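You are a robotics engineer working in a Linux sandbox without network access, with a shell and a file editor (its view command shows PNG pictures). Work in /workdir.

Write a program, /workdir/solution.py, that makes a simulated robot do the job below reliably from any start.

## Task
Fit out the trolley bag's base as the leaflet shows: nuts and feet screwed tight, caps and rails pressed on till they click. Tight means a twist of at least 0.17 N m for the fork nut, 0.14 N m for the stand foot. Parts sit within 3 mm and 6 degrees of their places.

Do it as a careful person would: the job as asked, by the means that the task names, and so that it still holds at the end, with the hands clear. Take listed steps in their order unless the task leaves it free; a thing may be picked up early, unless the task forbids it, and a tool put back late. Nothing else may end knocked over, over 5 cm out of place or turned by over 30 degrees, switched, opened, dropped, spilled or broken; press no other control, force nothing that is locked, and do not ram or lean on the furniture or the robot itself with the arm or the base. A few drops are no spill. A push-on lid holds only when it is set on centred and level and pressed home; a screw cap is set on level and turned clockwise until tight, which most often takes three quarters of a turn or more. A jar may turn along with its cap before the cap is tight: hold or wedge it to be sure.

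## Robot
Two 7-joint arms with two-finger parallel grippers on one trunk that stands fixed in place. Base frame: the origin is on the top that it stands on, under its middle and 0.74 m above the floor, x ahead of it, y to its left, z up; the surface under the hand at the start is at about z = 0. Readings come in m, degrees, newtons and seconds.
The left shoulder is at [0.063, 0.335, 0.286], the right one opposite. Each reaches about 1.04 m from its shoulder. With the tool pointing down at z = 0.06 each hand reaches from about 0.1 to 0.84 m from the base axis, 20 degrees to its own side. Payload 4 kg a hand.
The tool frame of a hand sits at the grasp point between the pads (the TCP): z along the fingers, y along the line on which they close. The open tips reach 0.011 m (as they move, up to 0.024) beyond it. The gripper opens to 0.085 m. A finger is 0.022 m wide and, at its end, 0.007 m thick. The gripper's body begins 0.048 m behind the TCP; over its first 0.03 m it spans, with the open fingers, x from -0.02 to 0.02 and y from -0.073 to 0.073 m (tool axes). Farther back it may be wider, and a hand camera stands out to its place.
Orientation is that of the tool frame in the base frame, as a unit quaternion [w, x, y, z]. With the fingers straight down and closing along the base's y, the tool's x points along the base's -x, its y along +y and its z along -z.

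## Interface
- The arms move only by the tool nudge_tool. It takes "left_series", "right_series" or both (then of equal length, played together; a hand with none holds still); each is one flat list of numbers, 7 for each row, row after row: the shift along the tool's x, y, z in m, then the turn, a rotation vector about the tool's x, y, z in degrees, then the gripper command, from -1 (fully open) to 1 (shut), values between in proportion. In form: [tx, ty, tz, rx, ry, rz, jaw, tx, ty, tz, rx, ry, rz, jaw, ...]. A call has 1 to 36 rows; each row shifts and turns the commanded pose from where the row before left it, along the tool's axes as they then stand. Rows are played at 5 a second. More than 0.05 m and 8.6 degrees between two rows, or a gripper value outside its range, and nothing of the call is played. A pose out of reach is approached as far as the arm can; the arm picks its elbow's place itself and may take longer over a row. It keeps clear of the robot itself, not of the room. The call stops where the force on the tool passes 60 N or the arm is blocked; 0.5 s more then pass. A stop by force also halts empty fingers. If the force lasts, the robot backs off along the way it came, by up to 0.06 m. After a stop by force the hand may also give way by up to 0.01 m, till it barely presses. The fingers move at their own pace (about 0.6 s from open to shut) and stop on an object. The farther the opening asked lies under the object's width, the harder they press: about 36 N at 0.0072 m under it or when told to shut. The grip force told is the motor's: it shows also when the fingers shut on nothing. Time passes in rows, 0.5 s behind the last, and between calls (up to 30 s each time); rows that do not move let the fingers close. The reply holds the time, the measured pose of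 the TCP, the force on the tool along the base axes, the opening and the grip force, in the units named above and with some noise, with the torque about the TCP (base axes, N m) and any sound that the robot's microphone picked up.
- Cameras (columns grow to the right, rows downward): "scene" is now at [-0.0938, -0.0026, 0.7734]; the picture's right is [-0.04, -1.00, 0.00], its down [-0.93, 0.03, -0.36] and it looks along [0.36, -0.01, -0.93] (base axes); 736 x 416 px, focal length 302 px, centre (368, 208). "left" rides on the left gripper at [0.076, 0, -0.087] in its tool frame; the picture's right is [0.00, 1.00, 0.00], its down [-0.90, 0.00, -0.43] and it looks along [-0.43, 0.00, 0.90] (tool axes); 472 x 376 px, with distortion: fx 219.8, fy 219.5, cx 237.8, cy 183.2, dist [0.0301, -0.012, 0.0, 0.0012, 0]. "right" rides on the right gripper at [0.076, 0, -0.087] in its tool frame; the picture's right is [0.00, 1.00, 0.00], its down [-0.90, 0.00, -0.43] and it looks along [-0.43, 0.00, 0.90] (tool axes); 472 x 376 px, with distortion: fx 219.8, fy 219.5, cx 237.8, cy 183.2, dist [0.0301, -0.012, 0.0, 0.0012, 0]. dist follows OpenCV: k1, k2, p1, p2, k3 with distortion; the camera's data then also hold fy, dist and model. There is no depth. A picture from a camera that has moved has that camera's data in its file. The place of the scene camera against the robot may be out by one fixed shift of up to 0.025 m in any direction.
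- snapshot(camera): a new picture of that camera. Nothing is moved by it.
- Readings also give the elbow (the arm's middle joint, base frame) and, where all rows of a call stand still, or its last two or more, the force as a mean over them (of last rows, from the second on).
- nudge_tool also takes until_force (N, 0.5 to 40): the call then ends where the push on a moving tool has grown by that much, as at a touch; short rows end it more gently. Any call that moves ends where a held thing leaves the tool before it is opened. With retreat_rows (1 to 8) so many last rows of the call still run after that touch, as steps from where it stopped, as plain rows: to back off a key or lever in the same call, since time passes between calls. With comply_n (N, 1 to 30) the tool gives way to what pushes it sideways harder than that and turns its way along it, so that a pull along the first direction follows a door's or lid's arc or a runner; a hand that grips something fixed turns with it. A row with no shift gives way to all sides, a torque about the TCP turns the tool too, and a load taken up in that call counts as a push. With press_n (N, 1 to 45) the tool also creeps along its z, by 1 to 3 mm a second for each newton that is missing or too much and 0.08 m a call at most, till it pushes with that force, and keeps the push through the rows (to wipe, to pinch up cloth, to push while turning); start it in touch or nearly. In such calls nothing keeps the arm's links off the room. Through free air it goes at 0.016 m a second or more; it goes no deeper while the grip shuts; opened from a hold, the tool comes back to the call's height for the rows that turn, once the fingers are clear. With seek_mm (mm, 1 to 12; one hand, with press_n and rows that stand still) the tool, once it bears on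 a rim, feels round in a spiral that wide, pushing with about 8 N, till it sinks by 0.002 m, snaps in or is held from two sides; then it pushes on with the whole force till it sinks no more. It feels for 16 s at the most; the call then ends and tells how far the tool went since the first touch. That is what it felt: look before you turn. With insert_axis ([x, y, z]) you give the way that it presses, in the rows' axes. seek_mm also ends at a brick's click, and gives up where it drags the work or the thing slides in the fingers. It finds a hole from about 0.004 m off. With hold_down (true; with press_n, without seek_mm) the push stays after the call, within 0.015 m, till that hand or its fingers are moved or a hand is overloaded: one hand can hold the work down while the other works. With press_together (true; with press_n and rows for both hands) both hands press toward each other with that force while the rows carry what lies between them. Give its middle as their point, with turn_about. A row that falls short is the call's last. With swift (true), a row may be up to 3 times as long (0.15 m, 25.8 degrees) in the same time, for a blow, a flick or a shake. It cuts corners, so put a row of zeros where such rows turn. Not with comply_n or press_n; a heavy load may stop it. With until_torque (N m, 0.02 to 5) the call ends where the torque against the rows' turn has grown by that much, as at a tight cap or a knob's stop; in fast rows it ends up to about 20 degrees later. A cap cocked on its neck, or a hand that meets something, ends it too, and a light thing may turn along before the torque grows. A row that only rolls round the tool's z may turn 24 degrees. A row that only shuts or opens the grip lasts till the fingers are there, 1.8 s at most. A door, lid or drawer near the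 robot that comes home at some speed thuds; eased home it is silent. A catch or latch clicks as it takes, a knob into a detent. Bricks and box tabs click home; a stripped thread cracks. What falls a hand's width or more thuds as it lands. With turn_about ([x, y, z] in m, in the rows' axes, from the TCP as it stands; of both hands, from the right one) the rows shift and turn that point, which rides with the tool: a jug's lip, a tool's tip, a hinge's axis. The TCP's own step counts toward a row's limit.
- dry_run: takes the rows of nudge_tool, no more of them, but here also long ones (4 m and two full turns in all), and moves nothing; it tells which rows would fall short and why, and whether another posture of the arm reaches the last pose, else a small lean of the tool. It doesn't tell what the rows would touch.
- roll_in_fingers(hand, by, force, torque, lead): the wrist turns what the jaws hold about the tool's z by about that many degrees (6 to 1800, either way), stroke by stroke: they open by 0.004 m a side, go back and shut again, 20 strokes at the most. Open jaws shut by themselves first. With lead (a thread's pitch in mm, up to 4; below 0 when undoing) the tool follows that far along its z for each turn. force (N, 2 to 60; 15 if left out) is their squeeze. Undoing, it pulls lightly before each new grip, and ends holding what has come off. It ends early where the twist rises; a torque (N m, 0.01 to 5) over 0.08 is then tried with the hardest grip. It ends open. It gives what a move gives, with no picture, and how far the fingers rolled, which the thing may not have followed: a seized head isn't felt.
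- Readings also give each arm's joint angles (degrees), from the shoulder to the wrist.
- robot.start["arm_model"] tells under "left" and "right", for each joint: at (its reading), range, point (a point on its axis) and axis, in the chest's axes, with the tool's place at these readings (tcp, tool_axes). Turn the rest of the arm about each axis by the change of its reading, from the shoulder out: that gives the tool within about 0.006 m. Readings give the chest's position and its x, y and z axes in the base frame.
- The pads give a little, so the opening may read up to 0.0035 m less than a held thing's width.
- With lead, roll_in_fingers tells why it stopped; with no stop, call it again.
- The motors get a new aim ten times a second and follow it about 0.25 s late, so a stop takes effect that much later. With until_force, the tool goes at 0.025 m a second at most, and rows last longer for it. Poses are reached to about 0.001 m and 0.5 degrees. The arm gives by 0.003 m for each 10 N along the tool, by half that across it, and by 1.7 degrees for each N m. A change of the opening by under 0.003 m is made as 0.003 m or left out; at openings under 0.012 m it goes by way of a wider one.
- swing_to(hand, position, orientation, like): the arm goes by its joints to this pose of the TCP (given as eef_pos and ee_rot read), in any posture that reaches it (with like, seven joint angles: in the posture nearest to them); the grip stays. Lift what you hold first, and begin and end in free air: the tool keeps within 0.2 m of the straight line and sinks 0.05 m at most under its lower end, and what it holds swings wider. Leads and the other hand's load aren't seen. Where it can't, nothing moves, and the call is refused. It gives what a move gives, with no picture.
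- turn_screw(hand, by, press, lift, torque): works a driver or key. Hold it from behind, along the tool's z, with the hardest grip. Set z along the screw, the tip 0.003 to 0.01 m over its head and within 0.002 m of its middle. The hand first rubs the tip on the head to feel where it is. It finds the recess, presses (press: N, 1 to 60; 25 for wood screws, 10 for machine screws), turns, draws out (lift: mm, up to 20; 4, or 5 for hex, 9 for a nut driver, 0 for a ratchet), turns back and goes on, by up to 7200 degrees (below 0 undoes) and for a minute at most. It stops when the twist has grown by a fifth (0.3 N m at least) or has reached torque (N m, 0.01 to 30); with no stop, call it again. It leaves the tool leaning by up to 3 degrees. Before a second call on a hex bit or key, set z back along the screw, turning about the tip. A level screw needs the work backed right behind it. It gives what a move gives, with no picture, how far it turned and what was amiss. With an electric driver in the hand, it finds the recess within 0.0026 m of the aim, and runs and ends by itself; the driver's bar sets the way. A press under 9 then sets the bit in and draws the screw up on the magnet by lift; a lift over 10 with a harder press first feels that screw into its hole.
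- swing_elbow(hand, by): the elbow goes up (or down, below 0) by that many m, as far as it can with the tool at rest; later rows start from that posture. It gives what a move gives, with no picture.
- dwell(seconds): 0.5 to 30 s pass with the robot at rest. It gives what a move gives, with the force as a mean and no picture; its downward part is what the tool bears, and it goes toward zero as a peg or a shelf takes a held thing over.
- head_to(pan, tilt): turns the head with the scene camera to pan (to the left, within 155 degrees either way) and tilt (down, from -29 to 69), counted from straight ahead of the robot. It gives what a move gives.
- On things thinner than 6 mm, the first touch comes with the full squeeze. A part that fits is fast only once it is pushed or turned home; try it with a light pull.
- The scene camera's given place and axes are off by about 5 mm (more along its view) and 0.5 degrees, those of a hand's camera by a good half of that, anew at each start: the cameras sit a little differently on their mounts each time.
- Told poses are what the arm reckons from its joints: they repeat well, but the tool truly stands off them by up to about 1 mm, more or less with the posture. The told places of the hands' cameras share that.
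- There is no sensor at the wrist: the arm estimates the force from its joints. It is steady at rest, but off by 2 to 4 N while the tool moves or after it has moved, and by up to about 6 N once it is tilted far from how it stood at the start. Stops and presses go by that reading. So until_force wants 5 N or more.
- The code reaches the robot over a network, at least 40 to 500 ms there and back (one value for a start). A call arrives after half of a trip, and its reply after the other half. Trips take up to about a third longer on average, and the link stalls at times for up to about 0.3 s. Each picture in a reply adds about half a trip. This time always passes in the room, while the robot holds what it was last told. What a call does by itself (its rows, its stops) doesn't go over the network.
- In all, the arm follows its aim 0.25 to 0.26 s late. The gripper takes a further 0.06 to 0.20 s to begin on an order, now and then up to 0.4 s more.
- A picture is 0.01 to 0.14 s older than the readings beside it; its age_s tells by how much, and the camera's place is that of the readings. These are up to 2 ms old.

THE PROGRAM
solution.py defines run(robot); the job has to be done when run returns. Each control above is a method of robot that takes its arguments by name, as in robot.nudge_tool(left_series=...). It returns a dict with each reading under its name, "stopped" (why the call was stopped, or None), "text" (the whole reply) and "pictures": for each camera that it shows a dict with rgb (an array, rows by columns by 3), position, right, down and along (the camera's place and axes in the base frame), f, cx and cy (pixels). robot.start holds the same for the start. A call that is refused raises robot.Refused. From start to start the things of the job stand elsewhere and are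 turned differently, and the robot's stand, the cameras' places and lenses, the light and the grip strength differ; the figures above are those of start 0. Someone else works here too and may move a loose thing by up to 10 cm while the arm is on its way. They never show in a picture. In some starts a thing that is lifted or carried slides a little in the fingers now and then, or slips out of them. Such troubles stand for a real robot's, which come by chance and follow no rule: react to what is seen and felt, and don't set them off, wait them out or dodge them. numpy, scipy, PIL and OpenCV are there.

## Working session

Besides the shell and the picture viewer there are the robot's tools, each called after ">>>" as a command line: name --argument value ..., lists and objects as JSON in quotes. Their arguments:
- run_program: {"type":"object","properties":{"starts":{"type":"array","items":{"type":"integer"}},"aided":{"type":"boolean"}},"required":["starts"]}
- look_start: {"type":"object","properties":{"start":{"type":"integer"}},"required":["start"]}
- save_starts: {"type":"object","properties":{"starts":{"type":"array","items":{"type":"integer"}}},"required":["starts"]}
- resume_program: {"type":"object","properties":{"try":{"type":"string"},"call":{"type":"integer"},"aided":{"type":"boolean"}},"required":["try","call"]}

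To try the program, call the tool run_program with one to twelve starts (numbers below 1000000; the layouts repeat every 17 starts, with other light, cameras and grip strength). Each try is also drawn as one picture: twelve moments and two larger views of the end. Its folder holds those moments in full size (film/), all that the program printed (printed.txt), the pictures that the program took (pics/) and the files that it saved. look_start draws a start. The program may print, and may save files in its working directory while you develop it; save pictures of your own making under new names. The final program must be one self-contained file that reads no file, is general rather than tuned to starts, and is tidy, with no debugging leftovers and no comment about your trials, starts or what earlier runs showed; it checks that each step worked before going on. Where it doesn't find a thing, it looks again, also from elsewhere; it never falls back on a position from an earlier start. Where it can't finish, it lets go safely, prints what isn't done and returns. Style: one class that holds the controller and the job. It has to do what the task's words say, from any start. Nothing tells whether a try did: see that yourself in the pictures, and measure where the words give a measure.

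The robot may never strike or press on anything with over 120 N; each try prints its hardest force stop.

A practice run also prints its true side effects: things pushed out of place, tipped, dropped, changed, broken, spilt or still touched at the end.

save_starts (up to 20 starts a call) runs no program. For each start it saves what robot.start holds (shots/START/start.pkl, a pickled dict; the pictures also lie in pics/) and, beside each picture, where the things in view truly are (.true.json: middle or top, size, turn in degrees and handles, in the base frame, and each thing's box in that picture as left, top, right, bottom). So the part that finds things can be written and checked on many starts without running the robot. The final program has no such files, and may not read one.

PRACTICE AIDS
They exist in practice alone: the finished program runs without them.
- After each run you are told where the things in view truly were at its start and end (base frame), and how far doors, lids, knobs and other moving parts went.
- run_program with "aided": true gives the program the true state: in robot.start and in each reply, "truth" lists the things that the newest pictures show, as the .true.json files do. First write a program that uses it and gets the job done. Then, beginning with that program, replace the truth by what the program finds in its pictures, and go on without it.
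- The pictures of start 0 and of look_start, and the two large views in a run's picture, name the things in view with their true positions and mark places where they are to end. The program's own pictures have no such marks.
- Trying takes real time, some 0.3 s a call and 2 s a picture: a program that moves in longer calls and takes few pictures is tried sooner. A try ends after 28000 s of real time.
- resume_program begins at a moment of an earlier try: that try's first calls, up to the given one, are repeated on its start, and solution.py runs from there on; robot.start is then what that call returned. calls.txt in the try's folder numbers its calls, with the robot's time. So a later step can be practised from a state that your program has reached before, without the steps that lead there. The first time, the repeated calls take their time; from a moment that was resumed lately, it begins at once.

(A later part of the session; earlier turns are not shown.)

```bash
cd /workdir && cat dev/endview.py && python3 dev/endview.py 037; ls runs/037_start244 runs/037_start244/film; cat runs/037_start244/printed.txt; cmp solution.py final_036.py && echo same
```

```text
"""endview.py RUN: for each try, its latest hand picture that shows both axles, cropped to the pan."""
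import sys, glob, json, re
import numpy as np, cv2
sys.path.insert(0, '.')
import importlib.util
spec = importlib.util.spec_from_file_location('S', 'final_025.py'); S = importlib.util.module_from_spec(spec); spec.loader.exec_module(S)
tiles = []
for folder in sorted(glob.glob(f'runs/{sys.argv[1]}_start*')):
    start = int(re.search(r'start(\d+)', folder).group(1))
    film = sorted(glob.glob(folder + '/film/*.png'))[-1]
    im = cv2.imread(film)
    b, g, r = im.astype(float).transpose(2, 0, 1)
    mask = ((r > 1.8 * g) & (b > 0.85 * g)).astype(np.uint8)
    mask[:int(0.38 * len(mask))] = 0
    mask = cv2.morphologyEx(mask, cv2.MORPH_CLOSE, np.ones((9, 9), np.uint8))
    n, lab, st, cen = cv2.connectedComponentsWithStats(mask)
    k = 1 + st[1:, 4].argmax()
    x, y = cen[k].astype(int)
    crop = cv2.resize(im[y - 52:y + 44, x - 64:x + 64], (384, 288), interpolation=cv2.INTER_CUBIC)
    cv2.putText(crop, str(start), (4, 20), 0, 0.7, (255, 255, 255), 2)
    tiles.append(crop)
while len(tiles) % 4: tiles.append(0 * tiles[0])
cv2.imwrite('v/end.png', np.vstack([np.hstack(tiles[i:i + 4]) for i in range(0, len(tiles), 4)]))
runs/037_start244:
calls.txt
film
film.png
pics
printed.txt
solution.py

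runs/037_start244/film:
00_0s.png
01_32s.png
02_66s.png
03_135s.png
04_190s.png
05_266s.png
06_476s.png
07_730s.png
08_1002s.png
09_1396s.png
10_1548s.png
11_1756s.png
All parts are fitted.
same
```

View /workdir/v/end.png

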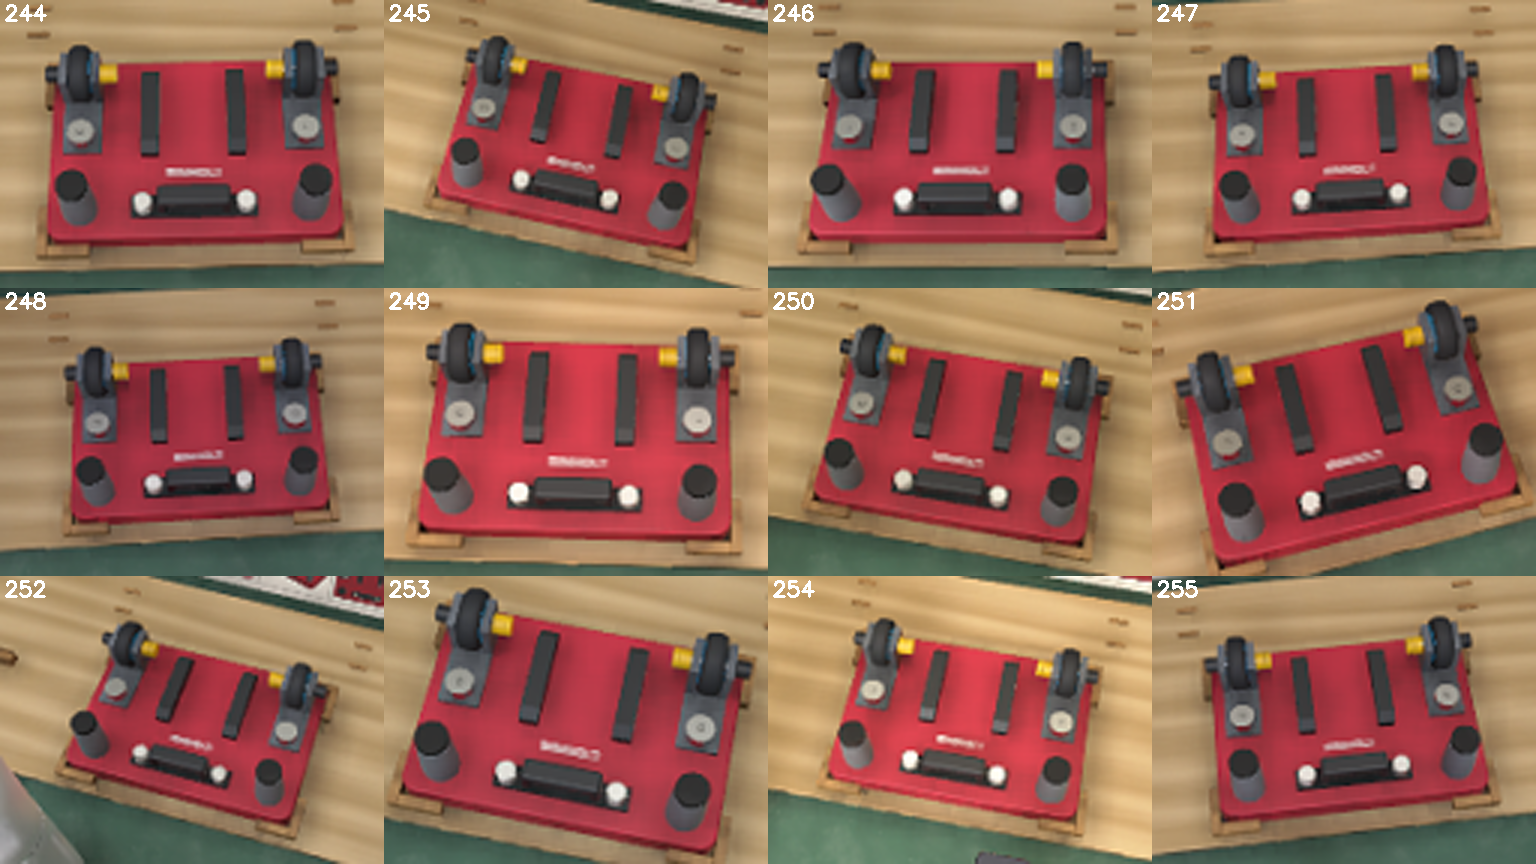

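```bash
cd /workdir && grep -n "roll_in_fingers" runs/037_start244/calls.txt | head -20; echo; grep -n -i "torque" solution.py; echo; grep -n -i -E "#D|debug|truth|open\(|pickle|imwrite|start [0-9]|trial|earlier run" solution.py; echo; grep -n "^class \|^def run\|^import\|^from" solution.py; for d in runs/037_start*; do echo $d $(grep -c roll_in_fingers $d/calls.txt); done
```

```text
122:122 342.5 s roll_in_fingers
123:123 412.6 s roll_in_fingers
124:124 452.0 s roll_in_fingers
196:196 657.9 s roll_in_fingers
197:197 730.1 s roll_in_fingers
198:198 768.9 s roll_in_fingers
412:412 1214.8 s roll_in_fingers
413:413 1280.3 s roll_in_fingers
443:443 1396.1 s roll_in_fingers
444:444 1463.2 s roll_in_fingers

2056:            reply = self.call("roll_in_fingers", hand=hand, by=angle, force=15, torque=TIGHT[slot.kind], lead=1.0)


9:import contextlib
10:import functools
11:import itertools
12:import math
13:import re
15:import cv2
16:import numpy as np
17:from scipy.linalg import block_diag
18:from scipy.spatial import ConvexHull
19:from scipy.spatial.transform import Rotation
27:class Bag:
1025:class Stuck(Exception):
1029:class Fitter:
2234:def run(robot):
runs/037_start244 10
runs/037_start245 10
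runs/037_start246 10
runs/037_start247 11
runs/037_start248 10
runs/037_start249 10
runs/037_start250 10
runs/037_start251 10
runs/037_start252 10
runs/037_start253 10
runs/037_start254 11
runs/037_start255 10
```

```bash
cd /workdir && grep -n "^TIGHT" solution.py; sed -n 2040,2085p solution.py; sed -n 1,32p solution.py
```

```text
1008:TIGHT = {NUT: 0.25, FOOT: 0.2}  # newton metres
    def push_pin_back(self, slot, hand, goal):
        """Pushes the axle pin, which the held cap has driven out, home again with the cap's back."""
        outside = moved(goal, self.way(slot) * 0.098)
        if not (self.has_room(carry(outside, self.outline(hand)), self.obstacles(), 0.004)
                and self.posture(hand, outside, self.held.width, self.joints(hand), 60)):
            raise Stuck("the axle cap has driven the pin out")
        self.lift(hand)
        self.descend(hand, outside)
        self.feel(hand, moved(goal, self.way(slot) * 0.065), 0.004)
        self.slide(hand, outside)
        slot.hosts[0].done = True

    def screw(self, slot, hand):
        """Turns the part till it is tight; returns whether it got so. A leaning hand only starts the thread."""
        self.held = None
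        for angle in [1080] * 5 if lean_of(self.aims[hand]) < 2.5 else [270]:
            reply = self.call("roll_in_fingers", hand=hand, by=angle, force=15, torque=TIGHT[slot.kind], lead=1.0)
            self.aims[hand] = self.tool(hand)
            if reply["stopped"]:
                return "twist" in reply["stopped"]
        return False

    def come_to(self, slot, accesses):
        """Takes the best access to a mounted part as far as a close look; returns it, the pan's pose and the views."""
        access = self.easiest(accesses)
        if not access:
            raise Stuck(f"no hand gets at the {slot.kind.name}")
        hand, on_pan = access.hand, inverse(self.pan) @ access.tool
        self.failures.append(access.tool)
        self.lift(hand)
        self.grip(hand, access.opening)
        views = [self.overlook(hand, access.tool @ shift(z=-APPROACH), access.joints)]
        self.descend(hand, self.sight_pan(slot, views) @ on_pan @ shift(z=-APPROACH))
        views.append(self.look(hand))
        pan = self.sight_pan(slot, views)
        access.tool = pan @ on_pan
        return access, pan, views

    def squeeze(self, slot):
        """Snaps the axle cap on by pinching it against the pin's head; the opening tells whether it is on."""
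        axle = self.pan @ shift(0.062, slot.side * 0.106, 0.035)
        options = [(abs(pitch) / 8, axle @ pointing_down(yaw, pitch) @ shift(z=-0.01))
                   for yaw in (0, 180) for pitch in (0, 20, -20)]
        access, _, _ = self.come_to(slot, [self.access(hand, options, 0.078, self.obstacles(), start=self.joints(hand))
                                           for hand in HANDS])
        hand, clicks = access.hand, self.clicks
"""Fits out the trolley bag's base as its leaflet shows.

The pan and the parts are modelled as unions of convex pieces and found by fitting their edges to the pictures.
Each part is taken, set down more handily if need be, brought to its slot by sight and touch, made fast and checked.

Lengths are in metres and angles in degrees, unless said otherwise. A pose is a 4x4 matrix; a part's own z is its
upright or its axis.
"""
import contextlib
import functools
import itertools
import math
import re

import cv2
import numpy as np
from scipy.linalg import block_diag
from scipy.spatial import ConvexHull
from scipy.spatial.transform import Rotation

MM = 0.001
X, Y, Z = np.eye(3)
HANDS = ("left", "right")
SIDES = {"left": 1, "right": -1}


class Bag:
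    """A bundle of named values, equal only to itself."""

    def __init__(self, **values):
        self.__dict__.update(values)
```

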